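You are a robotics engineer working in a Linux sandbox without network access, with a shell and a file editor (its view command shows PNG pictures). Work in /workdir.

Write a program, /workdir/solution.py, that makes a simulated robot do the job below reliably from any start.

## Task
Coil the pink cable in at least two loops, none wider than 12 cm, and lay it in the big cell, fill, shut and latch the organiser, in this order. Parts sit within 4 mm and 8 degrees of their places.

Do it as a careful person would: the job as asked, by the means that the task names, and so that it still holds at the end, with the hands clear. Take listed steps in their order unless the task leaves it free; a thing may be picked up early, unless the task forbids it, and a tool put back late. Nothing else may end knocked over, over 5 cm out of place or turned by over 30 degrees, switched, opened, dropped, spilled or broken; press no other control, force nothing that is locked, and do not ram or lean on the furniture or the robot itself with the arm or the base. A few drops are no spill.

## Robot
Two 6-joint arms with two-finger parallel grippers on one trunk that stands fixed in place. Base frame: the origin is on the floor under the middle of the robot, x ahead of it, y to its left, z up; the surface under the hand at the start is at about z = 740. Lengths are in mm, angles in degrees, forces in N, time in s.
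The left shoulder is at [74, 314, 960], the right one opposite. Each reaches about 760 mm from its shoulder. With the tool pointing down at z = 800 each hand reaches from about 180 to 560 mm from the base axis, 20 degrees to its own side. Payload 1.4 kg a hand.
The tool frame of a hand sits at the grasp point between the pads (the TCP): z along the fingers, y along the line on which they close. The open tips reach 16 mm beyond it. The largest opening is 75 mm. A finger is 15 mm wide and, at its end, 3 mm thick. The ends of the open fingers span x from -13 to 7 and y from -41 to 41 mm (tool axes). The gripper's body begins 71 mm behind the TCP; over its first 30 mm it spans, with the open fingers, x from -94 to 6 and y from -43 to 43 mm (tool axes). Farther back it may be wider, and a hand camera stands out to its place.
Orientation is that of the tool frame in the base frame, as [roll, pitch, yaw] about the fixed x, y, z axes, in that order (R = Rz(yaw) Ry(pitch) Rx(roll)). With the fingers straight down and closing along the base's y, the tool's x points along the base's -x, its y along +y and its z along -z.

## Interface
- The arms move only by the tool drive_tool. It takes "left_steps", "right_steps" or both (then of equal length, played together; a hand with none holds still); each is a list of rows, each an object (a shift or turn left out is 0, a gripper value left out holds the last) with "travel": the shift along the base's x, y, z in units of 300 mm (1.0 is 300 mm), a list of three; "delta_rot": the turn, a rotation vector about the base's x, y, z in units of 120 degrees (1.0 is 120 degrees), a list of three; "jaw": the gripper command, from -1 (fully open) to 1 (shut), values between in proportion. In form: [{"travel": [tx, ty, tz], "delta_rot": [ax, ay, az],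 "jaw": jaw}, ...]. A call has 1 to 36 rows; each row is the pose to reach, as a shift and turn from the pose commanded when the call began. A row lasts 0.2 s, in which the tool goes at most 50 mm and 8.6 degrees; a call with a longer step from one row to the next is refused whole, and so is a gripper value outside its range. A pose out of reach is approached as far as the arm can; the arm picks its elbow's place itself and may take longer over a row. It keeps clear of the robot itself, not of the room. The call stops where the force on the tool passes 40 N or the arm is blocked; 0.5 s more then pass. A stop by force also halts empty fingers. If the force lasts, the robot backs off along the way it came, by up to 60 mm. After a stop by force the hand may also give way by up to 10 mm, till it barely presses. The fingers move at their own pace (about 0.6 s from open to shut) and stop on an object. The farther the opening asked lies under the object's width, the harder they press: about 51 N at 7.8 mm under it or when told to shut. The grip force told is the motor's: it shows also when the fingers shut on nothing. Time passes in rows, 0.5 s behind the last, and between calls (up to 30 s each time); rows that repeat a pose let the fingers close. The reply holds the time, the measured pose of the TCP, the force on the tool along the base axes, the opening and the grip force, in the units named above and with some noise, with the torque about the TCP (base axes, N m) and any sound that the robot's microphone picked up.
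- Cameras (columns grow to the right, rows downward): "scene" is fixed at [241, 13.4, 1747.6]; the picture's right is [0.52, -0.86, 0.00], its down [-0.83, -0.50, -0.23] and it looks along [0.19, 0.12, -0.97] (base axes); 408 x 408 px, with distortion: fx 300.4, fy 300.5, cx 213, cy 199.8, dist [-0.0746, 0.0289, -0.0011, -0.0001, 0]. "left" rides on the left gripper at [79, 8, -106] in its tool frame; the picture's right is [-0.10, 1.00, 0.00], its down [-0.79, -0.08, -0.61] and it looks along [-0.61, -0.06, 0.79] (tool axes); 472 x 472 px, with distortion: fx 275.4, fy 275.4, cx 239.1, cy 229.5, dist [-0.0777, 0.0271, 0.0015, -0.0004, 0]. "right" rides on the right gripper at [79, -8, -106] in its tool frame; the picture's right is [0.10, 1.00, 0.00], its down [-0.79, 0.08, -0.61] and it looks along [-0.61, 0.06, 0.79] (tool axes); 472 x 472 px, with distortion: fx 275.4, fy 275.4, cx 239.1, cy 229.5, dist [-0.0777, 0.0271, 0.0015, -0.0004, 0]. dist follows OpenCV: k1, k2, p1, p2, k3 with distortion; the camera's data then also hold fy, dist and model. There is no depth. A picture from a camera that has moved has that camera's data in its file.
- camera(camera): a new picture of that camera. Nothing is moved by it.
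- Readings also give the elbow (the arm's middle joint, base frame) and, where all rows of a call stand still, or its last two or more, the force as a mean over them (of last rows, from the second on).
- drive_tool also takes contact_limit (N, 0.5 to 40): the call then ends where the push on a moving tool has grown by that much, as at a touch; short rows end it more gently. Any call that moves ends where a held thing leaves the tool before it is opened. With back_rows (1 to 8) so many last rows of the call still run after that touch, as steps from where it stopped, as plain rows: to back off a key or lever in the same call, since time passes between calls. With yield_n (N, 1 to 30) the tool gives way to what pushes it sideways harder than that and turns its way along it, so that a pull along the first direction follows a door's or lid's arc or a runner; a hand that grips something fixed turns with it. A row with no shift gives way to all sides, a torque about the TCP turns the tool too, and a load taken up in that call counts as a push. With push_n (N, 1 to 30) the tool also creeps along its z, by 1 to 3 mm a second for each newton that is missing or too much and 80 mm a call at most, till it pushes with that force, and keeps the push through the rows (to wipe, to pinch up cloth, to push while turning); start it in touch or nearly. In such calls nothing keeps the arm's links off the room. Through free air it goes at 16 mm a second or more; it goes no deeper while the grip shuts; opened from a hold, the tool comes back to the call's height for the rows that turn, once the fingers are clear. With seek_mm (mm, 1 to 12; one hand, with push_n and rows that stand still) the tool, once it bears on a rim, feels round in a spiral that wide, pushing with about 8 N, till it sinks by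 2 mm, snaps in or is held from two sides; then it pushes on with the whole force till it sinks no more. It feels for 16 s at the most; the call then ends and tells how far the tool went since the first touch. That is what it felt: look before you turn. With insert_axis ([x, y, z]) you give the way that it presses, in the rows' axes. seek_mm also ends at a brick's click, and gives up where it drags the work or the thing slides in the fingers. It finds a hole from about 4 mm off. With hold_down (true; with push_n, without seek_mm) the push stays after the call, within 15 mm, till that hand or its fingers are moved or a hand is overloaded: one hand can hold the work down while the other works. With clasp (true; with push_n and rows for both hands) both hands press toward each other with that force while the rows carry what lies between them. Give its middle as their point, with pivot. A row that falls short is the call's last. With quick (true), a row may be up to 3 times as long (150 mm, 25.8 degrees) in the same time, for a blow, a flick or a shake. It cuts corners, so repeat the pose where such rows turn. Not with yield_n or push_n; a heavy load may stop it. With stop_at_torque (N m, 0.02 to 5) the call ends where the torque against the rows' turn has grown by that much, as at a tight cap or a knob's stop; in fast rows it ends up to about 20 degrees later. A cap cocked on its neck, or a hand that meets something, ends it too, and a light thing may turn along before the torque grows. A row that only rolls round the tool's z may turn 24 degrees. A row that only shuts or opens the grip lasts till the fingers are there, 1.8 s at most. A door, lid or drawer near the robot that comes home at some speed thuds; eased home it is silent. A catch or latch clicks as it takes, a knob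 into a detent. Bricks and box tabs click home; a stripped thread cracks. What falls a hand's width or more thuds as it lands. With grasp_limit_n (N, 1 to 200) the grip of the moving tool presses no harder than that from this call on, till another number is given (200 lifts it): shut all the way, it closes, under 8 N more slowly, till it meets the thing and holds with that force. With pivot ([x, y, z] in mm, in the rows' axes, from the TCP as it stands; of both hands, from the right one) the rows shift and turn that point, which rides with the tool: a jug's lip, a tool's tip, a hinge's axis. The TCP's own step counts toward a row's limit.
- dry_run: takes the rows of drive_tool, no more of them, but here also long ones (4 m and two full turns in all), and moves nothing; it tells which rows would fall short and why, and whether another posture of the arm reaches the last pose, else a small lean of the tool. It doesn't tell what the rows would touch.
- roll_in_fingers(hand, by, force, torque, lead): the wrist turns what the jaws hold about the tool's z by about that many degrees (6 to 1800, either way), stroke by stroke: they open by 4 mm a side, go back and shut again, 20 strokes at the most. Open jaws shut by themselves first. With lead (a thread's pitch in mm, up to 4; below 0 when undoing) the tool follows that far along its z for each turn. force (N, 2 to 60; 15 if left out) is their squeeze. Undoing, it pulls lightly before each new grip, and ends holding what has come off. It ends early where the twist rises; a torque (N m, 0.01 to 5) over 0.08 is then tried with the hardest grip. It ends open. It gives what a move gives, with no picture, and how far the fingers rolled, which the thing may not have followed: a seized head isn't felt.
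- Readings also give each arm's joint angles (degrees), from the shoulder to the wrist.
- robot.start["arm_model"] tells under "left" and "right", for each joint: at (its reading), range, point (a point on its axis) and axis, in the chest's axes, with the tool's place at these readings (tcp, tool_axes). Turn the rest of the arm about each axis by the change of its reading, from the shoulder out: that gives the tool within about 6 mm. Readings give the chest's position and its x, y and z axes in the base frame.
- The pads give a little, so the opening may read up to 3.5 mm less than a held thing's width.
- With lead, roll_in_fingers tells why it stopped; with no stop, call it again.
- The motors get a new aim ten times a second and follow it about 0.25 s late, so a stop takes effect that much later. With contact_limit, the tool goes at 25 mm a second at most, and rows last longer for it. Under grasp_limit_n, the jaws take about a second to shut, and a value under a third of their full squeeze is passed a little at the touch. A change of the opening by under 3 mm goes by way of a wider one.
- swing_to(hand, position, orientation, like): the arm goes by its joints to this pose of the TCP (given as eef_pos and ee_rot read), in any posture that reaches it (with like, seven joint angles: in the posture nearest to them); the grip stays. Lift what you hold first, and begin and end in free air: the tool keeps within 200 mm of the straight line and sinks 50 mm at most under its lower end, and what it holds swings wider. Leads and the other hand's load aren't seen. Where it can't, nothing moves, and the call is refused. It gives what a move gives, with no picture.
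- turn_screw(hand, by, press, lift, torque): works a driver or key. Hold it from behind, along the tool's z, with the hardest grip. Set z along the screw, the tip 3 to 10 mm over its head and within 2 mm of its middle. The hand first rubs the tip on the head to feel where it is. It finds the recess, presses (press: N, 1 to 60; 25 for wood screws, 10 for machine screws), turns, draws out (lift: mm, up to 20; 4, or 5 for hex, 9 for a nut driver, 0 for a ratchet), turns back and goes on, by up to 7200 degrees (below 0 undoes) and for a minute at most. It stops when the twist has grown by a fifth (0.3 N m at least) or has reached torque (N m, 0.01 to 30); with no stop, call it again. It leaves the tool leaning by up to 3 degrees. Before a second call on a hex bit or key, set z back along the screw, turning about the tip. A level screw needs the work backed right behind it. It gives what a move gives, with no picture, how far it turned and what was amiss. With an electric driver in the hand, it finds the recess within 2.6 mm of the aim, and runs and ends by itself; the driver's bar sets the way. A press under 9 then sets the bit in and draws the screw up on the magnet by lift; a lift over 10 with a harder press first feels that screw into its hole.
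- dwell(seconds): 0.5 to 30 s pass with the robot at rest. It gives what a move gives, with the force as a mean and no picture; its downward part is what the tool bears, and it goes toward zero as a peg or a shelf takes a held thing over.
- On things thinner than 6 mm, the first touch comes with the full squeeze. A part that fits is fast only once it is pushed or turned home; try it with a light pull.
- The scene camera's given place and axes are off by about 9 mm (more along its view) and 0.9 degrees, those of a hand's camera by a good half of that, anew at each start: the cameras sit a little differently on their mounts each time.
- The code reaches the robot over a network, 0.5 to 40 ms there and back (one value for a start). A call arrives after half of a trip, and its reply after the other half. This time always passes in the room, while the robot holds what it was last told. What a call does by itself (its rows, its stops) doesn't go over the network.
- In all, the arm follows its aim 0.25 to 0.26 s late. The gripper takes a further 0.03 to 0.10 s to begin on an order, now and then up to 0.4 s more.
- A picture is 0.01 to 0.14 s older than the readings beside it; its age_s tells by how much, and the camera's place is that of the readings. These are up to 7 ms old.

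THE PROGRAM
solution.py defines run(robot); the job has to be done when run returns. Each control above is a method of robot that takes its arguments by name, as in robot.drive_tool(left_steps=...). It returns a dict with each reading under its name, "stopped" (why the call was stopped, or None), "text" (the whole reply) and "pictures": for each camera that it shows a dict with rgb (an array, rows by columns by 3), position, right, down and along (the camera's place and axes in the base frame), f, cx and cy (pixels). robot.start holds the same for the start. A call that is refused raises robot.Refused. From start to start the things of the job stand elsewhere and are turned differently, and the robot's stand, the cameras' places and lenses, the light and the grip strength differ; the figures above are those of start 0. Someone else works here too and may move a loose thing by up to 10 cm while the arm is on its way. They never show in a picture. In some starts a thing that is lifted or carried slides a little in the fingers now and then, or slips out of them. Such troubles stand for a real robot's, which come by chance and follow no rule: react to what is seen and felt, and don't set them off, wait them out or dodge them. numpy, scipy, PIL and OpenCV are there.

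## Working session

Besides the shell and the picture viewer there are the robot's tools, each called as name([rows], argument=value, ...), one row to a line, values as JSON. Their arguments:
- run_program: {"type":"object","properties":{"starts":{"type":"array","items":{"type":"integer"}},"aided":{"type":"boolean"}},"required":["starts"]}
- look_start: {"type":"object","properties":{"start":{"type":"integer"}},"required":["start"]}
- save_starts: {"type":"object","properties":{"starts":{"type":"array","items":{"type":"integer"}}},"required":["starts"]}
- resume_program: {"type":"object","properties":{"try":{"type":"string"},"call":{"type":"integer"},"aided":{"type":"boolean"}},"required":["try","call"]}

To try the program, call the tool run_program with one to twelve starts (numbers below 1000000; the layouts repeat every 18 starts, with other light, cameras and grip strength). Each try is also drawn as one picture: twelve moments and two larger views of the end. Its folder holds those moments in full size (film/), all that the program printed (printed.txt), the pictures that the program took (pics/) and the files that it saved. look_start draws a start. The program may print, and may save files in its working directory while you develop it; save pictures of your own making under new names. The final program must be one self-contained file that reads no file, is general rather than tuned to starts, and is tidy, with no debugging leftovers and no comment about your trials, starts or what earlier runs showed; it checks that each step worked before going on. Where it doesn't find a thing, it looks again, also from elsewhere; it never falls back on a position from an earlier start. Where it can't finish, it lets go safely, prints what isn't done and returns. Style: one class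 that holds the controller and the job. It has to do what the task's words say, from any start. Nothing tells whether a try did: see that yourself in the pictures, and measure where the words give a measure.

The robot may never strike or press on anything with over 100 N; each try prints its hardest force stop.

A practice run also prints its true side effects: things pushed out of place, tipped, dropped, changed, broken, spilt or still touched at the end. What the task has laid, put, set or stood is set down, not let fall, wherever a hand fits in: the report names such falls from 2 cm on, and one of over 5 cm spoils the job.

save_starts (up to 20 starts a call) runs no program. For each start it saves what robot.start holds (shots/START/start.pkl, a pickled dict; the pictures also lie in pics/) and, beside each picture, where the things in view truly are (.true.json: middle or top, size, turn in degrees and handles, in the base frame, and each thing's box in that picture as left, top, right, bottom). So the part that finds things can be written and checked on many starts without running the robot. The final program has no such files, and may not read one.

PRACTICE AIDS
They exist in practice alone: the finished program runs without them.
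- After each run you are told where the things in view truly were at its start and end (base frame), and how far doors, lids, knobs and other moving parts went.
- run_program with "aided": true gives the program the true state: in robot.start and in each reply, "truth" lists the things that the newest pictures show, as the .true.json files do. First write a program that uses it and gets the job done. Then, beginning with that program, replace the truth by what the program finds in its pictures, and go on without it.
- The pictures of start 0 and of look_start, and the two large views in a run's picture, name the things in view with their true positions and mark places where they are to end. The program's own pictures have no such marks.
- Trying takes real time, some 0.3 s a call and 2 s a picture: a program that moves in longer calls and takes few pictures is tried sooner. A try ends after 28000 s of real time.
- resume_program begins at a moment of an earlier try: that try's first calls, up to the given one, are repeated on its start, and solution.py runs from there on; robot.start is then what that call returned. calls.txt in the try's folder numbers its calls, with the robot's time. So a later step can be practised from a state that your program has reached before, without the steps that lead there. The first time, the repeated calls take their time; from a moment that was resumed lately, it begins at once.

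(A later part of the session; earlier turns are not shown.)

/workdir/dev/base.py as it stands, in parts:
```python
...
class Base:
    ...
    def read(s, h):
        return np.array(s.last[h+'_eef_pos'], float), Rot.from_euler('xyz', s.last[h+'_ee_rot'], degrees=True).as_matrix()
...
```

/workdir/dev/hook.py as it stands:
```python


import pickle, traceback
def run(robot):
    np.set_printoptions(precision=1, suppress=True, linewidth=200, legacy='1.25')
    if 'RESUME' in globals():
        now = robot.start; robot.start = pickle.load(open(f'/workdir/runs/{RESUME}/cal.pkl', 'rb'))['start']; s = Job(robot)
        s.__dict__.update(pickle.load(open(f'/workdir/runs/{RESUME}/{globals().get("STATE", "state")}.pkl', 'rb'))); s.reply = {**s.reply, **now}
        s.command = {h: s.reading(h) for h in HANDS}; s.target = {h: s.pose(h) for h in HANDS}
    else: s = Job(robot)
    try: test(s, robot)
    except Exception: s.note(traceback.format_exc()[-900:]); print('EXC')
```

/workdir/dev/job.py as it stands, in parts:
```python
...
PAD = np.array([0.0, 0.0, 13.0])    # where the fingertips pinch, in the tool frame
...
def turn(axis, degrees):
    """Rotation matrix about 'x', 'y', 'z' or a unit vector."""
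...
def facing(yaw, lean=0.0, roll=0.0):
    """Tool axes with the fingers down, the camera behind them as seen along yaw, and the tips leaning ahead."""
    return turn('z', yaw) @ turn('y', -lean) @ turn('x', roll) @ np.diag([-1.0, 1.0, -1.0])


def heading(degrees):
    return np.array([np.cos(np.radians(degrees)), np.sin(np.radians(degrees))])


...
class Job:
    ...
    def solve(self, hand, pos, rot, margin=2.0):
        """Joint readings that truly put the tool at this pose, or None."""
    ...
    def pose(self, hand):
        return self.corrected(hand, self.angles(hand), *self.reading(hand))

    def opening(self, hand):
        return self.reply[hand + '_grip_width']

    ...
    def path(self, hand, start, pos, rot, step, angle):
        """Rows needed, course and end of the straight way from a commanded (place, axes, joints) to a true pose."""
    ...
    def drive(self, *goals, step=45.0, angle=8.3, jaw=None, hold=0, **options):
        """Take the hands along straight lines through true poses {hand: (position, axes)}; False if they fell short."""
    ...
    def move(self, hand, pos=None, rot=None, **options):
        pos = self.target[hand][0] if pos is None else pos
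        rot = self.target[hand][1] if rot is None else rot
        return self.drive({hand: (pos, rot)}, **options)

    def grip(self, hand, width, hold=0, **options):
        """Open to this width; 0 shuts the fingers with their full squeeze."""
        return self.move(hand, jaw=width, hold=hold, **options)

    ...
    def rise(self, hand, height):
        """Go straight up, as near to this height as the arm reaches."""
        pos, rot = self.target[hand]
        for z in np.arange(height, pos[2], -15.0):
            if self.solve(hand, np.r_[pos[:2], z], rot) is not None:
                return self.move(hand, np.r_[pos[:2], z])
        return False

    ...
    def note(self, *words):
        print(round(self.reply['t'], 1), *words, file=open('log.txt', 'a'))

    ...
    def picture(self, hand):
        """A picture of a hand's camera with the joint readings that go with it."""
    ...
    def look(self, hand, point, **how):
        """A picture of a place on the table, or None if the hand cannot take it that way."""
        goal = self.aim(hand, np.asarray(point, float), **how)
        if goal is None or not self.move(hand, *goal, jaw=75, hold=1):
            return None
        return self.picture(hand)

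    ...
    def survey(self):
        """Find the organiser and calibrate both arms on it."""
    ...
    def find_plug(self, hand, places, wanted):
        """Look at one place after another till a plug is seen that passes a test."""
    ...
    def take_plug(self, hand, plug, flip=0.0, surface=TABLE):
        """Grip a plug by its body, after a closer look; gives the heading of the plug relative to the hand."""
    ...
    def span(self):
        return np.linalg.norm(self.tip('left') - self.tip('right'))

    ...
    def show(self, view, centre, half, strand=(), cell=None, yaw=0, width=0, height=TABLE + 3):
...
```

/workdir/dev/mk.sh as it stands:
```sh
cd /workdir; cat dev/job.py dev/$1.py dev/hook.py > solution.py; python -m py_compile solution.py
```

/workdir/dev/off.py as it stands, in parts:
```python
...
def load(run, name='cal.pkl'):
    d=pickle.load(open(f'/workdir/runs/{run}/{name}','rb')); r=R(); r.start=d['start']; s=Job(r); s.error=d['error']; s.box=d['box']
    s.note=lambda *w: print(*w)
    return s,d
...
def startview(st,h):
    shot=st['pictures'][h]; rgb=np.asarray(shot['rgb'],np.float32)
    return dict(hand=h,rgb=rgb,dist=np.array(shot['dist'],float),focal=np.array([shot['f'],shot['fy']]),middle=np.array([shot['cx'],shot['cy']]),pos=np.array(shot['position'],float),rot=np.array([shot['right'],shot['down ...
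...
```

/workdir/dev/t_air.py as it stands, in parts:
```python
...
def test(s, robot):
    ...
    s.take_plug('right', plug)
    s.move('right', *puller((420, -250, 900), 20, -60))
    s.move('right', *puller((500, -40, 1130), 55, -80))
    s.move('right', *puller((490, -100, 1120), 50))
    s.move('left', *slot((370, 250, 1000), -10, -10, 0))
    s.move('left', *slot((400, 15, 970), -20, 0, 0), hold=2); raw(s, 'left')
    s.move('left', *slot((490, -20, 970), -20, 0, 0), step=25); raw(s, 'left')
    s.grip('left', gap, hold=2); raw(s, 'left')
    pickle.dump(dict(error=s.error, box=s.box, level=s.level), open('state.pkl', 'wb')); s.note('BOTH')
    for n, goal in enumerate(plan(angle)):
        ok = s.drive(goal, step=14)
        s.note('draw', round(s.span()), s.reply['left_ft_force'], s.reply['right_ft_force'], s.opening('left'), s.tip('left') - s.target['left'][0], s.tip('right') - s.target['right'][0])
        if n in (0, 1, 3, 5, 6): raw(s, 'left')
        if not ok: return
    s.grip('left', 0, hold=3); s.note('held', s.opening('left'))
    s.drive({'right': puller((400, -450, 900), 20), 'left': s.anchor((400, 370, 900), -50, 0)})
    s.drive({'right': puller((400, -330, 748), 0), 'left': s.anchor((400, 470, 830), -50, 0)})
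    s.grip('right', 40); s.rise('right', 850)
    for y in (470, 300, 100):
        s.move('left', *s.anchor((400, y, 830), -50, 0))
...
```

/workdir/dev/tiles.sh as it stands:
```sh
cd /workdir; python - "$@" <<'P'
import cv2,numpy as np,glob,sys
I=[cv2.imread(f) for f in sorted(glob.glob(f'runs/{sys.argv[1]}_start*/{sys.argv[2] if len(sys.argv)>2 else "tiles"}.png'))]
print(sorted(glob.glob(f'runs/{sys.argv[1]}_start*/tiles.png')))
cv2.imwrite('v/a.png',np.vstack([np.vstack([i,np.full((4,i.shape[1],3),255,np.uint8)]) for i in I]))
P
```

View /workdir/runs/026_start49/tiles.png

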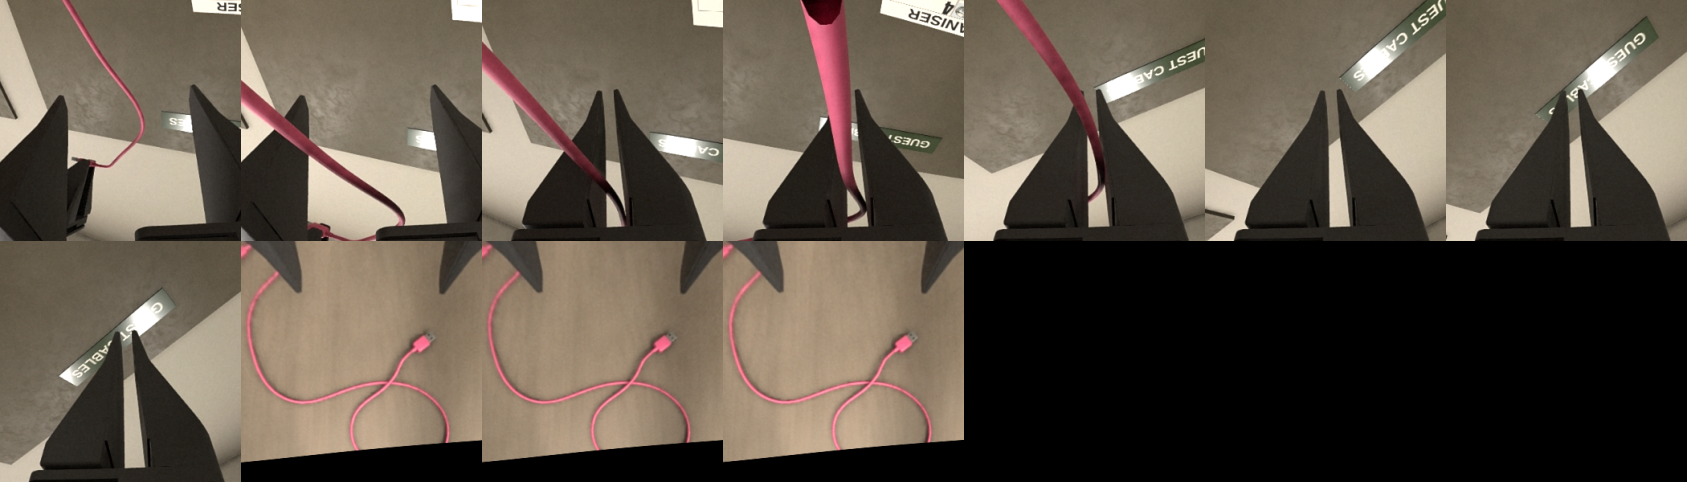

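```bash
cd /workdir; cat > dev/t_air2.py <<'E'

def level(yaw, pitch, roll): return facing(yaw, 90 + pitch) @ turn('z', roll)
def raw(s, hand, box=(90, 390)):
    v = s.picture(hand); a, b = box; im = cv2.resize(np.uint8(np.clip(v['rgb'][a:b, a:b, ::-1] * 1.4, 0, 255)), (241, 241), interpolation=cv2.INTER_AREA)
    s.tiles = getattr(s, 'tiles', []) + [im]
    tiles = s.tiles + [np.zeros_like(s.tiles[0])] * (-len(s.tiles) % 7)
    cv2.imwrite('tiles.png', np.vstack([np.hstack(tiles[k:k + 7]) for k in range(0, len(tiles), 7)]))
def puller(p, pitch, yaw=-90):
    rot = turn('y', -pitch) @ facing(yaw); return np.array(p, float) - rot @ PAD, rot
def slot(p, yaw, pitch, roll):
    rot = level(yaw, pitch, roll); return np.array(p, float) + 22 * rot[:, 2], rot
def stage(S, d, yaw, psi, drop, angle, pitch=60):
    p = np.r_[heading(yaw - 90 - psi) * np.cos(np.radians(drop)), -np.sin(np.radians(drop))]
    side = heading(yaw - 90) @ p[:2]
    return {'right': puller(np.array(S) + d * p, pitch), 'left': slot(S, yaw, 0, np.degrees(np.arctan2(side, p[2])) - angle)}
def plan(angle, psi):
    y = min(psi, 25)
    return [stage((500, -20, 1020), 200, 10, 5, -30, 40), stage((500, 0, 1120), 240, y, psi, 5, 40), stage((500, 0, 1120), 240, y, psi, 5, angle),
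            stage((500, 0, 1150), 360, y, psi, 8, angle), stage((500, 0, 1150), 480, y, psi, 8, angle), stage((500, 30, 1150), 600, y + 3, psi, 10, angle),
            stage((500, 130, 1150), 720, max(y, psi - 10), psi, 10, angle), stage((500, 230, 1150), 830, max(y, psi - 8), psi, 10, angle)]
VAR = [(65, 35), (55, 35), (55, 20), (78, 45)]
def test(s, robot):
    import os
    views = s.survey()
    pickle.dump(dict(views=views, error=s.error, box=s.box, start={k: v for k, v in robot.start.items() if k != 'pictures'}), open('cal.pkl', 'wb'))
    angle, psi = VAR[int(os.getcwd().split('start')[-1]) // 18 % 4]
    s.note('variant', angle, psi)
    plug = s.find_plug('right', [(470, -200), (480, -360), (480, -60)], lambda plug: plug[2] > 14.5)
    s.take_plug('right', plug)
    s.move('right', *puller((420, -250, 900), 20, -60))
    s.move('right', *puller((500, -40, 1130), 55, -80))
    s.move('right', *puller((490, -100, 1120), 50))
    s.move('left', *slot((370, 250, 1000), -10, -10, 0))
    s.move('left', *slot((400, 15, 970), -20, 0, 0), hold=2)
    s.move('left', *slot((490, -20, 970), -20, 0, 0), step=25)
    s.grip('left', 7, hold=2)
    pickle.dump(dict(error=s.error, box=s.box, level=s.level), open('state.pkl', 'wb')); s.note('BOTH')
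    for n, goal in enumerate(plan(angle, psi)):
        ok = s.drive(goal, step=14)
        s.note('draw', round(s.span()), s.reply['left_ft_force'], s.reply['right_ft_force'], s.opening('left'), s.pose('left')[0] - s.target['left'][0], s.pose('right')[0] - s.target['right'][0])
        if n: raw(s, 'left')
        if not ok: return
    s.grip('left', 0, hold=3); s.note('held', s.opening('left'))
    s.drive({'right': puller((450, -350, 1200), 70), 'left': slot((500, -100, 1200), 0, 0, 60)}, step=25)
    s.move('left', *slot((450, -150, 1150), -10, 0, 60)); s.grip('left', 60, hold=3)
    s.move('left', *slot((400, 100, 1050), -55, 0, 0)); raw(s, 'left', (0, 472))
    s.move('right', *puller((430, -350, 1000), 40), step=20); raw(s, 'left', (0, 472))
    s.move('right', *puller((400, -350, 750), 0), step=20)
    s.grip('right', 40); s.rise('right', 850)
    for y in (-350, -220):
        v = s.look('right', (380, y), yaw=0, height=970)
        if v: s.show(v, np.array([380, y]), 200)
E
cat > /tmp/c.py <<'E'
import sys; sys.path.insert(0,'/workdir/dev')
from off import *
s,d=load('026_start13')
exec(open('/workdir/dev/t_air2.py').read())
for a,p in VAR:
    print(a,p,[''.join(h[0] if s.solve(h,*g[h],3) is None else '.' for h in g) for g in plan(a,p)], plan(a,p)[-3]['right'][0], plan(a,p)[-1]['right'][0])
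print([s.solve(h,*g,3) is not None for h,g in [('right',puller((450, -350, 1200), 70)),('left',slot((500, -100, 1200), 0, 0, 60)),('left',slot((450, -150, 1150), -10, 0, 60)),('left',slot((400, 100, 1050), -55, 0, 0)),('right',puller((430, -350, 1000), 40))]])
E
python /tmp/c.py; sh dev/mk.sh t_air2
```

```text
65 35 ['..', '..', '..', '..', '..', '..', '..', '..'] [ 416.7 -556.5 1052.3] [ 375.  -579.4 1012.4]
55 35 ['..', '..', '..', '..', '..', '..', '..', '..'] [ 416.7 -556.5 1052.3] [ 375.  -579.4 1012.4]
55 20 ['..', '..', '..', '..', '..', '..', '..', '..'] [ 519.7 -560.1 1052.3] [ 488.7 -587.4 1012.4]
78 45 ['..', '..', '..', '..', '..', '..', '..', '..'] [ 316.  -535.1 1052.3] [ 375.  -579.4 1012.4]
[True, True, True, True, True]
```

run_program(starts=[13,31,49,67], aided=true)

```text
start 13: the program ran to its end; ended at 66 s after 50 calls; force stops 0; side effects: guest lead a is still touched; guest lead is still touched; picture: runs/027_start13/film.png
truly, at the start (base frame, mm): pink cable middle [277.0, -136.0, 742.0]; big cell top [363.0, 90.0, 742.0], turned -100.0 degrees; guest cable organiser middle [366.0, 123.0, 753.0], turned -100.0 degrees; strapped white cable middle [410.0, 183.0, 752.0], turned -100.0 degrees; strapped white cable middle [439.0, 411.0, 750.0], turned 117.0 degrees; small pink plug middle [364.0, -117.0, 743.0], turned -127.0 degrees; wide pink plug middle [401.0, -70.0, 744.0], turned -127.0 degrees; organiser lid middle [497.0, 101.0, 751.0], turned to 188.4 degrees (shut 0.0, open 200.0)
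truly, at the end (base frame, mm): pink cable middle [410.0, -105.0, 873.0]; big cell top [363.0, 90.0, 742.0], turned -100.0 degrees; guest cable organiser middle [366.0, 123.0, 753.0], turned -100.0 degrees; strapped white cable middle [410.0, 183.0, 752.0], turned -100.0 degrees; strapped white cable middle [439.0, 411.0, 750.0], turned 117.0 degrees; wide pink plug middle [514.0, -186.0, 1117.0], turned 180.0 degrees; organiser lid middle [497.0, 101.0, 751.0], turned to 188.4 degrees (shut 0.0, open 200.0); leaflet middle [719.0, 193.0, 873.0], turned -75.0 degrees
truly, parts that move: organiser lid turns from 0 (shut) to 200 (open) degrees: 188.4 at the start, 188.4 to 188.4 on the way, 188.4 at the end; right organiser latch turns from 0 (shut) to 110 (open) degrees: 88 at the start, 88 to 88 on the way, 88 at the end; left organiser latch turns from 0 (shut) to 110 (open) degrees: 88 at the start, 88 to 88 on the way, 88 at the end

start 31: the program ran to its end; ended at 62 s after 47 calls; force stops 0; side effects: guest lead a is still touched; guest lead is still touched; picture: runs/027_start31/film.png
truly, at the start (base frame, mm): pink cable middle [277.0, -136.0, 742.0]; big cell top [363.0, 90.0, 742.0], turned -100.0 degrees; guest cable organiser middle [366.0, 123.0, 753.0], turned -100.0 degrees; strapped white cable middle [410.0, 183.0, 752.0], turned -100.0 degrees; strapped white cable middle [439.0, 411.0, 750.0], turned 117.0 degrees; small pink plug middle [364.0, -117.0, 743.0], turned -127.0 degrees; wide pink plug middle [401.0, -70.0, 744.0], turned -127.0 degrees; organiser lid middle [497.0, 101.0, 751.0], turned to 188.4 degrees (shut 0.0, open 200.0); leaflet middle [719.0, 193.0, 873.0], turned -75.0 degrees
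truly, at the end (base frame, mm): pink cable middle [410.0, -102.0, 874.0]; guest cable organiser middle [366.0, 123.0, 753.0], turned -100.0 degrees; strapped white cable middle [410.0, 183.0, 752.0], turned -100.0 degrees; strapped white cable middle [439.0, 411.0, 750.0], turned 117.0 degrees; wide pink plug middle [513.0, -186.0, 1119.0], turned -179.0 degrees; organiser lid middle [497.0, 101.0, 751.0], turned to 188.4 degrees (shut 0.0, open 200.0); leaflet middle [719.0, 193.0, 873.0], turned -75.0 degrees
truly, parts that move: organiser lid turns from 0 (shut) to 200 (open) degrees: 188.4 at the start, 188.4 to 188.4 on the way, 188.4 at the end; left organiser latch turns from 0 (shut) to 110 (open) degrees: 88 at the start, 88 to 88 on the way, 88 at the end; right organiser latch turns from 0 (shut) to 110 (open) degrees: 88 at the start, 88 to 88 on the way, 88 at the end

start 49: the program ran to its end; ended at 61 s after 47 calls; force stops 0; side effects: guest lead a is still touched; guest lead is still touched; picture: runs/027_start49/film.png
truly, at the start (base frame, mm): pink cable middle [277.0, -136.0, 742.0]; big cell top [363.0, 90.0, 742.0], turned -100.0 degrees; guest cable organiser middle [366.0, 123.0, 753.0], turned -100.0 degrees; strapped white cable middle [410.0, 183.0, 752.0], turned -100.0 degrees; strapped white cable middle [439.0, 411.0, 750.0], turned 117.0 degrees; small pink plug middle [364.0, -117.0, 743.0], turned -127.0 degrees; wide pink plug middle [401.0, -70.0, 744.0], turned -127.0 degrees; organiser lid middle [497.0, 101.0, 751.0], turned to 188.4 degrees (shut 0.0, open 200.0)
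truly, at the end (base frame, mm): pink cable middle [418.0, -94.0, 885.0]; guest cable organiser middle [366.0, 123.0, 753.0], turned -100.0 degrees; strapped white cable middle [410.0, 183.0, 752.0], turned -100.0 degrees; strapped white cable middle [439.0, 411.0, 750.0], turned 117.0 degrees; wide pink plug middle [515.0, -203.0, 1112.0], turned 179.0 degrees; organiser lid middle [497.0, 101.0, 751.0], turned to 188.4 degrees (shut 0.0, open 200.0); leaflet middle [719.0, 193.0, 873.0], turned -75.0 degrees
truly, parts that move: organiser lid turns from 0 (shut) to 200 (open) degrees: 188.4 at the start, 188.4 to 188.4 on the way, 188.4 at the end; right organiser latch turns from 0 (shut) to 110 (open) degrees: 88 at the start, 88 to 88 on the way, 88 at the end; left organiser latch turns from 0 (shut) to 110 (open) degrees: 88 at the start, 88 to 88 on the way, 88 at the end

start 67: the program ran to its end; ended at 61 s after 47 calls; force stops 0; side effects: guest lead a is still touched; guest lead is still touched; picture: runs/027_start67/film.png
truly, at the start (base frame, mm): pink cable middle [277.0, -136.0, 742.0]; big cell top [362.0, 90.0, 742.0], turned -100.0 degrees; guest cable organiser middle [366.0, 123.0, 753.0], turned -100.0 degrees; strapped white cable middle [410.0, 183.0, 752.0], turned -100.0 degrees; strapped white cable middle [439.0, 412.0, 750.0], turned 117.0 degrees; small pink plug middle [364.0, -117.0, 743.0], turned -127.0 degrees; wide pink plug middle [401.0, -70.0, 744.0], turned -127.0 degrees; organiser lid middle [497.0, 101.0, 751.0], turned to 188.4 degrees (shut 0.0, open 200.0)
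truly, at the end (base frame, mm): pink cable middle [413.0, -103.0, 874.0]; big cell top [362.0, 90.0, 742.0], turned -100.0 degrees; guest cable organiser middle [366.0, 123.0, 753.0], turned -100.0 degrees; strapped white cable middle [410.0, 183.0, 752.0], turned -100.0 degrees; strapped white cable middle [439.0, 412.0, 750.0], turned 117.0 degrees; wide pink plug middle [505.0, -190.0, 1116.0], turned 180.0 degrees; organiser lid middle [497.0, 101.0, 751.0], turned to 188.4 degrees (shut 0.0, open 200.0); small pink plug middle [417.0, -85.0, 743.0], turned -122.0 degrees; leaflet middle [719.0, 193.0, 873.0], turned -75.0 degrees
truly, parts that move: organiser lid turns from 0 (shut) to 200 (open) degrees: 188.4 at the start, 188.4 to 188.4 on the way, 188.4 at the end; left organiser latch turns from 0 (shut) to 110 (open) degrees: 88 at the start, 88 to 88 on the way, 88 at the end; right organiser latch turns from 0 (shut) to 110 (open) degrees: 88 at the start, 88 to 88 on the way, 88 at the end
```

```bash
cd /workdir; for k in 13 49; do tail -n 4 runs/027_start$k/log.txt | cut -c1-420; done; python -c "
import cv2; i=cv2.imread('runs/027_start13/film.png'); cv2.imwrite('v/a.png', i[600:])"
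```

```text
62.6 BOTH
64.6 draw 192 [-1.9, 1.5, 0.4] [1.5, 1.3, 0.3] 6.1 [-0.3 -2.   5. ] [-0.2  7.7 -5.8]
65.6 short: 84 ['left hand out of reach, approached as far as the arm can: row 2 (row 2: the arm would meet the other arm; short by 10.0 mm and 4.0 degrees)', 'right hand out of reach, approached as far as the arm can: row 2 (row 2: the arm would meet the other arm; short by 10.0 mm and 0.0 degrees)', "left joints allow a turn about the tool's z of: [90.0, -140.0]", "right joints allow a turn about the tool's z of: [
65.6 draw 196 [-1.2, 0.2, -0.1] [1.2, 3.0, 0.1] 6.1 [0. 0. 0.] [0. 0. 0.]
57.9 BOTH
59.8 draw 193 [-1.1, 1.7, 0.4] [1.6, 0.6, 0.5] 6.7 [-1.5 -1.8  3.6] [ 0.4  5.6 -7.3]
61.1 short: 63 ['left hand out of reach, approached as far as the arm can: row 4 (row 4: the arm would meet the other arm; short by 11.0 mm and 4.0 degrees)', "left joints allow a turn about the tool's z of: [0.0, -140.0]", "right joints allow a turn about the tool's z of: [20.0, -210.0]"]
61.1 draw 206 [-1.3, 0.1, 0.5] [1.4, 1.7, 1.1] 6.7 [0. 0. 0.] [0. 0. 0.]
```

View /workdir/v/a.png

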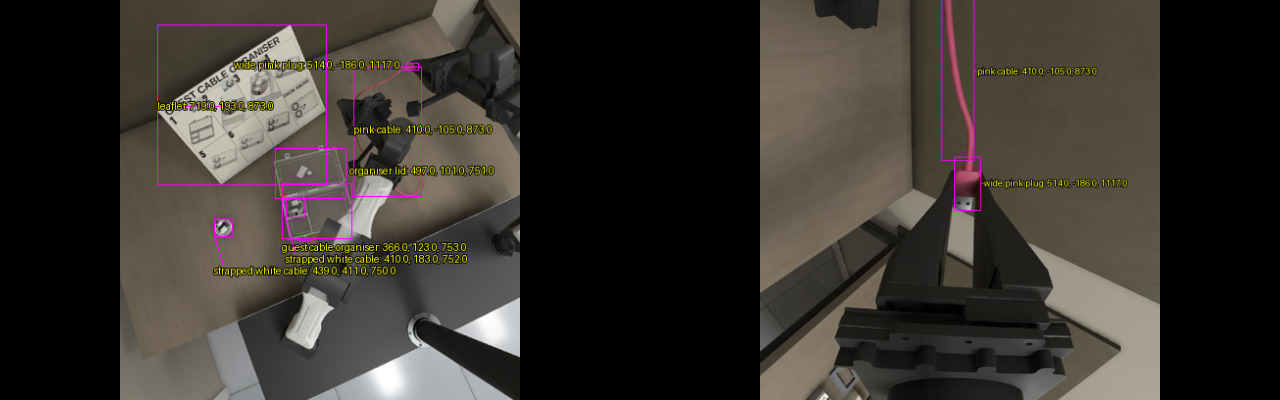

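```bash
cd /workdir; python - <<'E'
import re
t=open('dev/t_air2.py').read()
a=t.index('    return [stage((500, -20, 1020)'); b=t.index('VAR =')
t=t[:a]+'''    return [stage((500, -20, 1000), 260, 0, 0, -25, 35), stage((500, 0, 1120), 340, y, psi, 5, 35), stage((500, 0, 1120), 340, y, psi, 5, angle),
            stage((500, 0, 1150), 420, y, psi, 8, angle), stage((500, 0, 1150), 510, y, psi, 8, angle), stage((500, 30, 1150), 600, y + 3, psi, 10, angle),
            stage((500, 130, 1150), 720, max(y, psi - 10), psi, 10, angle), stage((500, 230, 1150), 830, max(y, psi - 8), psi, 10, angle)]
'''+t[b:]
open('dev/t_air2.py','w').write(t)
E
python /tmp/c.py; sh dev/mk.sh t_air2
```

```text
65 35 ['..', '..', '..', '..', '..', '..', '..', '..'] [ 416.7 -556.5 1052.3] [ 375.  -579.4 1012.4]
55 35 ['..', '..', '..', '..', '..', '..', '..', '..'] [ 416.7 -556.5 1052.3] [ 375.  -579.4 1012.4]
55 20 ['..', '..', '..', '..', '..', '..', '..', '..'] [ 519.7 -560.1 1052.3] [ 488.7 -587.4 1012.4]
78 45 ['..', '..', '..', '..', '..', '..', '..', '..'] [ 316.  -535.1 1052.3] [ 375.  -579.4 1012.4]
[True, True, True, True, True]
```

run_program(starts=[13,31,49,67], aided=true)

```text
start 13: the program ran to its end; ended at 101 s after 76 calls; force stops 0; side effects: none; picture: runs/028_start13/film.png
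truly, at the start (base frame, mm): pink cable middle [277.0, -136.0, 742.0]; big cell top [363.0, 90.0, 742.0], turned -100.0 degrees; guest cable organiser middle [366.0, 123.0, 753.0], turned -100.0 degrees; strapped white cable middle [410.0, 183.0, 752.0], turned -100.0 degrees; strapped white cable middle [439.0, 411.0, 750.0], turned 117.0 degrees; small pink plug middle [364.0, -117.0, 743.0], turned -127.0 degrees; wide pink plug middle [401.0, -70.0, 744.0], turned -127.0 degrees; organiser lid middle [497.0, 101.0, 751.0], turned to 188.4 degrees (shut 0.0, open 200.0)
truly, at the end (base frame, mm): pink cable middle [503.0, -241.0, 743.0]; big cell top [363.0, 90.0, 742.0], turned -100.0 degrees; guest cable organiser middle [366.0, 123.0, 753.0], turned -100.0 degrees; strapped white cable middle [410.0, 183.0, 752.0], turned -100.0 degrees; strapped white cable middle [439.0, 411.0, 750.0], turned 117.0 degrees; wide pink plug middle [385.0, -343.0, 750.0], turned -41.0 degrees; organiser lid middle [497.0, 101.0, 751.0], turned to 188.4 degrees (shut 0.0, open 200.0); small pink plug middle [567.0, -48.0, 743.0], turned -92.0 degrees; leaflet middle [719.0, 193.0, 873.0], turned -75.0 degrees
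truly, parts that move: organiser lid turns from 0 (shut) to 200 (open) degrees: 188.4 at the start, 188.4 to 188.4 on the way, 188.4 at the end; right organiser latch turns from 0 (shut) to 110 (open) degrees: 88 at the start, 88 to 88 on the way, 88 at the end; left organiser latch turns from 0 (shut) to 110 (open) degrees: 88 at the start, 88 to 88 on the way, 88 at the end

start 31: the program ran to its end; ended at 100 s after 76 calls; force stops 0; side effects: none; picture: runs/028_start31/film.png
truly, at the start (base frame, mm): pink cable middle [277.0, -136.0, 742.0]; big cell top [363.0, 90.0, 742.0], turned -100.0 degrees; guest cable organiser middle [366.0, 123.0, 753.0], turned -100.0 degrees; strapped white cable middle [410.0, 183.0, 752.0], turned -100.0 degrees; strapped white cable middle [439.0, 411.0, 750.0], turned 117.0 degrees; small pink plug middle [364.0, -117.0, 743.0], turned -127.0 degrees; wide pink plug middle [401.0, -70.0, 744.0], turned -127.0 degrees; organiser lid middle [497.0, 101.0, 751.0], turned to 188.4 degrees (shut 0.0, open 200.0); leaflet middle [719.0, 193.0, 873.0], turned -75.0 degrees
truly, at the end (base frame, mm): pink cable middle [418.0, -193.0, 742.0]; big cell top [363.0, 90.0, 742.0], turned -100.0 degrees; guest cable organiser middle [366.0, 123.0, 753.0], turned -100.0 degrees; strapped white cable middle [410.0, 183.0, 752.0], turned -100.0 degrees; strapped white cable middle [439.0, 411.0, 750.0], turned 117.0 degrees; wide pink plug middle [423.0, -353.0, 744.0], turned -171.0 degrees; organiser lid middle [497.0, 101.0, 751.0], turned to 188.4 degrees (shut 0.0, open 200.0); small pink plug middle [560.0, 20.0, 747.0], turned -148.0 degrees; leaflet middle [719.0, 193.0, 873.0], turned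 -75.0 degrees
truly, parts that move: organiser lid turns from 0 (shut) to 200 (open) degrees: 188.4 at the start, 188.4 to 188.4 on the way, 188.4 at the end; right organiser latch turns from 0 (shut) to 110 (open) degrees: 88 at the start, 88 to 88.1 on the way, 88.1 at the end; left organiser latch turns from 0 (shut) to 110 (open) degrees: 88 at the start, 88 to 88 on the way, 88 at the end

start 49: the program ran to its end; ended at 97 s after 75 calls; force stops 0; side effects: none; picture: runs/028_start49/film.png
truly, at the start (base frame, mm): pink cable middle [277.0, -136.0, 742.0]; big cell top [363.0, 90.0, 742.0], turned -100.0 degrees; guest cable organiser middle [366.0, 123.0, 753.0], turned -100.0 degrees; strapped white cable middle [410.0, 183.0, 752.0], turned -100.0 degrees; strapped white cable middle [439.0, 411.0, 750.0], turned 117.0 degrees; small pink plug middle [364.0, -117.0, 743.0], turned -127.0 degrees; wide pink plug middle [401.0, -70.0, 744.0], turned -127.0 degrees; organiser lid middle [497.0, 101.0, 751.0], turned to 188.4 degrees (shut 0.0, open 200.0)
truly, at the end (base frame, mm): pink cable middle [508.0, -244.0, 743.0]; big cell top [363.0, 90.0, 742.0], turned -100.0 degrees; guest cable organiser middle [366.0, 123.0, 753.0], turned -100.0 degrees; strapped white cable middle [410.0, 183.0, 752.0], turned -100.0 degrees; wide pink plug middle [392.0, -344.0, 748.0], turned -38.0 degrees; organiser lid middle [497.0, 101.0, 751.0], turned to 188.4 degrees (shut 0.0, open 200.0); small pink plug middle [594.0, -22.0, 743.0], turned -104.0 degrees; leaflet middle [719.0, 193.0, 873.0], turned -75.0 degrees
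truly, parts that move: organiser lid turns from 0 (shut) to 200 (open) degrees: 188.4 at the start, 188.4 to 188.4 on the way, 188.4 at the end; right organiser latch turns from 0 (shut) to 110 (open) degrees: 88 at the start, 88 to 88.2 on the way, 88.2 at the end; left organiser latch turns from 0 (shut) to 110 (open) degrees: 88 at the start, 88 to 88 on the way, 88 at the end

start 67: the program ran to its end; ended at 97 s after 74 calls; force stops 0; side effects: none; picture: runs/028_start67/film.png
truly, at the start (base frame, mm): pink cable middle [277.0, -136.0, 742.0]; big cell top [362.0, 90.0, 742.0], turned -100.0 degrees; guest cable organiser middle [366.0, 123.0, 753.0], turned -100.0 degrees; strapped white cable middle [410.0, 183.0, 752.0], turned -100.0 degrees; strapped white cable middle [439.0, 412.0, 750.0], turned 117.0 degrees; small pink plug middle [364.0, -117.0, 743.0], turned -127.0 degrees; wide pink plug middle [401.0, -70.0, 744.0], turned -127.0 degrees; organiser lid middle [497.0, 101.0, 751.0], turned to 188.4 degrees (shut 0.0, open 200.0)
truly, at the end (base frame, mm): pink cable middle [388.0, -208.0, 743.0]; big cell top [363.0, 90.0, 742.0], turned -100.0 degrees; guest cable organiser middle [366.0, 123.0, 753.0], turned -100.0 degrees; strapped white cable middle [439.0, 412.0, 750.0], turned 117.0 degrees; wide pink plug middle [421.0, -360.0, 745.0], turned -159.0 degrees; organiser lid middle [497.0, 101.0, 751.0], turned to 188.4 degrees (shut 0.0, open 200.0); small pink plug middle [520.0, -39.0, 743.0], turned -149.0 degrees; leaflet middle [719.0, 193.0, 873.0], turned -75.0 degrees
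truly, parts that move: organiser lid turns from 0 (shut) to 200 (open) degrees: 188.4 at the start, 188.4 to 188.4 on the way, 188.4 at the end; left organiser latch turns from 0 (shut) to 110 (open) degrees: 88 at the start, 88 to 88 on the way, 88 at the end; right organiser latch turns from 0 (shut) to 110 (open) degrees: 88 at the start, 88 to 88 on the way, 88 at the end
```

```bash
cd /workdir; for k in 13 31 49 67; do grep -E 'variant|draw|short|held' runs/028_start$k/log.txt | cut -c1-150; done; sh dev/tiles.sh 028
```

```text
37.5 variant 65 35
47.7 held 14.4
64.5 draw 252 [-3.0, 3.4, 1.1] [1.8, 0.5, 0.7] 7.6 [-0.8 -1.6  4.8] [-0.3  4.9 -5.2]
66.8 draw 350 [-3.0, 1.8, -0.4] [2.6, 1.8, 0.6] 7.6 [-0.8 -3.9 -1.9] [1.9 6.1 1.8]
68.7 draw 344 [0.2, -1.4, 0.3] [2.5, 1.7, 1.2] 6.5 [ -1.   -8.9 -10.8] [1.9 6.6 2. ]
70.5 draw 425 [-0.4, 0.1, -1.7] [-1.5, 2.9, -1.7] 6.5 [ -0.3  -8.3 -11.5] [-0.5  6.5  0. ]
72.5 draw 523 [-0.7, 0.3, -0.8] [-1.0, 2.5, -2.3] 6.5 [  0.8  -4.8 -11. ] [ 0.1  1.8 -2.3]
74.3 draw 614 [2.4, -3.2, 0.4] [-0.8, 2.4, -0.6] 6.5 [ 0.9 -4.4 -5.7] [ 1.   1.5 -0.8]
76.5 draw 740 [1.0, -0.9, 0.1] [1.1, -1.4, 0.3] 6.5 [ 0.1 -1.2 -4.2] [ 2.7 -1.8 -3.3]
78.8 draw 847 [0.4, -1.0, 0.1] [-0.3, 2.5, -0.6] 6.5 [ 1.3 -2.2 -2.1] [-1.2  1.4  1.8]
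80.4 held 0.0
38.2 variant 55 35
48.2 held 14.4
64.5 draw 252 [-1.3, 1.8, 0.2] [3.8, 0.7, 1.0] 6.1 [-1.6 -1.5  5.7] [ 0.1  4.6 -4. ]
66.8 draw 350 [-3.1, 2.9, -0.7] [2.8, 1.8, 0.8] 6.1 [-1.  -3.7 -1. ] [1.7 5.9 2. ]
68.0 draw 345 [2.3, -4.3, 0.7] [0.9, 1.0, 0.9] 6.2 [  0.4  -9.3 -10.9] [1.7 5.8 1.9]
69.8 draw 423 [-1.5, -0.3, -2.5] [0.0, 2.4, -1.0] 6.2 [  0.4  -8.2 -10.4] [0.  7.8 2.1]
71.8 draw 519 [0.3, -1.1, -1.4] [-0.9, 1.1, -1.0] 6.1 [  0.4  -6.7 -10. ] [-0.5  3.5 -0.5]
73.6 draw 614 [2.2, -3.4, 1.7] [-1.2, 3.1, -1.3] 6.1 [ 0.6 -4.  -6. ] [-0.8  2.4 -1.1]
75.8 draw 740 [2.6, -2.7, 0.3] [0.6, -0.1, 0.2] 6.1 [ 0.8 -2.5 -3.8] [ 2.1 -2.7 -2.6]
78.0 draw 847 [1.7, -0.8, -0.1] [-1.7, 1.0, -0.2] 6.1 [ 1.3 -2.6 -3.2] [-1.1  0.   2.2]
79.7 held 0.0
34.3 variant 55 20
45.1 held 14.5
61.2 draw 253 [-1.9, 1.3, -1.8] [0.5, 0.9, -0.1] 6.7 [-0.8 -1.8  3.8] [-0.8  4.5 -4. ]
63.5 draw 345 [-3.1, 3.3, -0.4] [0.9, 2.2, 1.1] 6.7 [ 0.5 -1.5 -0.4] [-0.8  6.5  3.5]
64.7 draw 338 [0.5, -2.9, -0.9] [0.4, 1.7, 0.5] 7.0 [  2.   -8.  -10.4] [-0.9  6.4  3.4]
66.5 draw 415 [-0.5, 1.7, -1.1] [-1.2, 3.2, -1.2] 6.7 [  1.9  -7.7 -10.7] [0.4 8.4 2.4]
68.6 draw 513 [1.2, -2.7, 0.1] [-1.2, 1.6, -1.0] 6.7 [  1.1  -6.2 -10.4] [-0.4  2.1  1.3]
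70.5 draw 603 [3.0, -3.7, 0.7] [-2.9, 2.9, -0.7] 6.7 [ 1.5 -6.2 -6.1] [-0.6  2.1  0.1]
72.6 draw 729 [2.1, -0.8, 0.9] [1.3, 0.0, 0.6] 6.7 [ 0.5 -2.8 -1.5] [ 2.8  0.7 -2.2]
74.8 draw 838 [2.1, -0.3, 1.2] [-0.3, 0.2, 0.3] 6.7 [-0.3 -2.  -1.7] [1.7 2.  4.4]
76.4 held 0.0
33.9 variant 78 45
44.0 held 14.3
60.5 draw 254 [-1.7, 1.1, 0.7] [0.3, 1.7, 1.5] 5.9 [-0.5 -1.3  3.3] [-0.2  4.1 -3.9]
63.1 draw 348 [-2.9, 1.8, -0.4] [2.2, 1.8, 0.3] 6.2 [-1.5 -8.7 -1.5] [3.2 7.3 9.5]
64.8 draw 346 [1.4, -4.3, 0.1] [1.2, 2.8, 0.5] 6.2 [ -0.7 -11.1 -10.4] [3.1 7.  9.3]
66.7 draw 435 [-0.5, 0.2, -1.5] [-0.2, 1.5, -2.9] 5.9 [  0.6  -6.6 -11.6] [ 0.6  3.3 -1.4]
68.7 draw 527 [-0.4, 0.2, -1.6] [0.6, 2.5, -0.8] 5.9 [  0.9  -5.9 -10.9] [-0.7  1.8 -0.9]
70.5 draw 617 [0.5, -1.5, 1.0] [-0.4, 2.2, -1.2] 5.9 [ 1.  -5.  -5.4] [-1.3  3.4 -2.4]
72.6 draw 740 [2.0, -1.8, 0.6] [-1.3, 2.4, -0.6] 5.9 [ 0.6 -1.8 -4.8] [-2.1  3.1 -0.5]
74.8 draw 851 [2.8, -3.1, 0.0] [-1.1, 1.3, -0.6] 5.9 [ 2.9 -1.7 -2.3] [-2.4  2.4  0.6]
76.4 held 0.0
['runs/028_start13/tiles.png', 'runs/028_start31/tiles.png', 'runs/028_start49/tiles.png', 'runs/028_start67/tiles.png']
```

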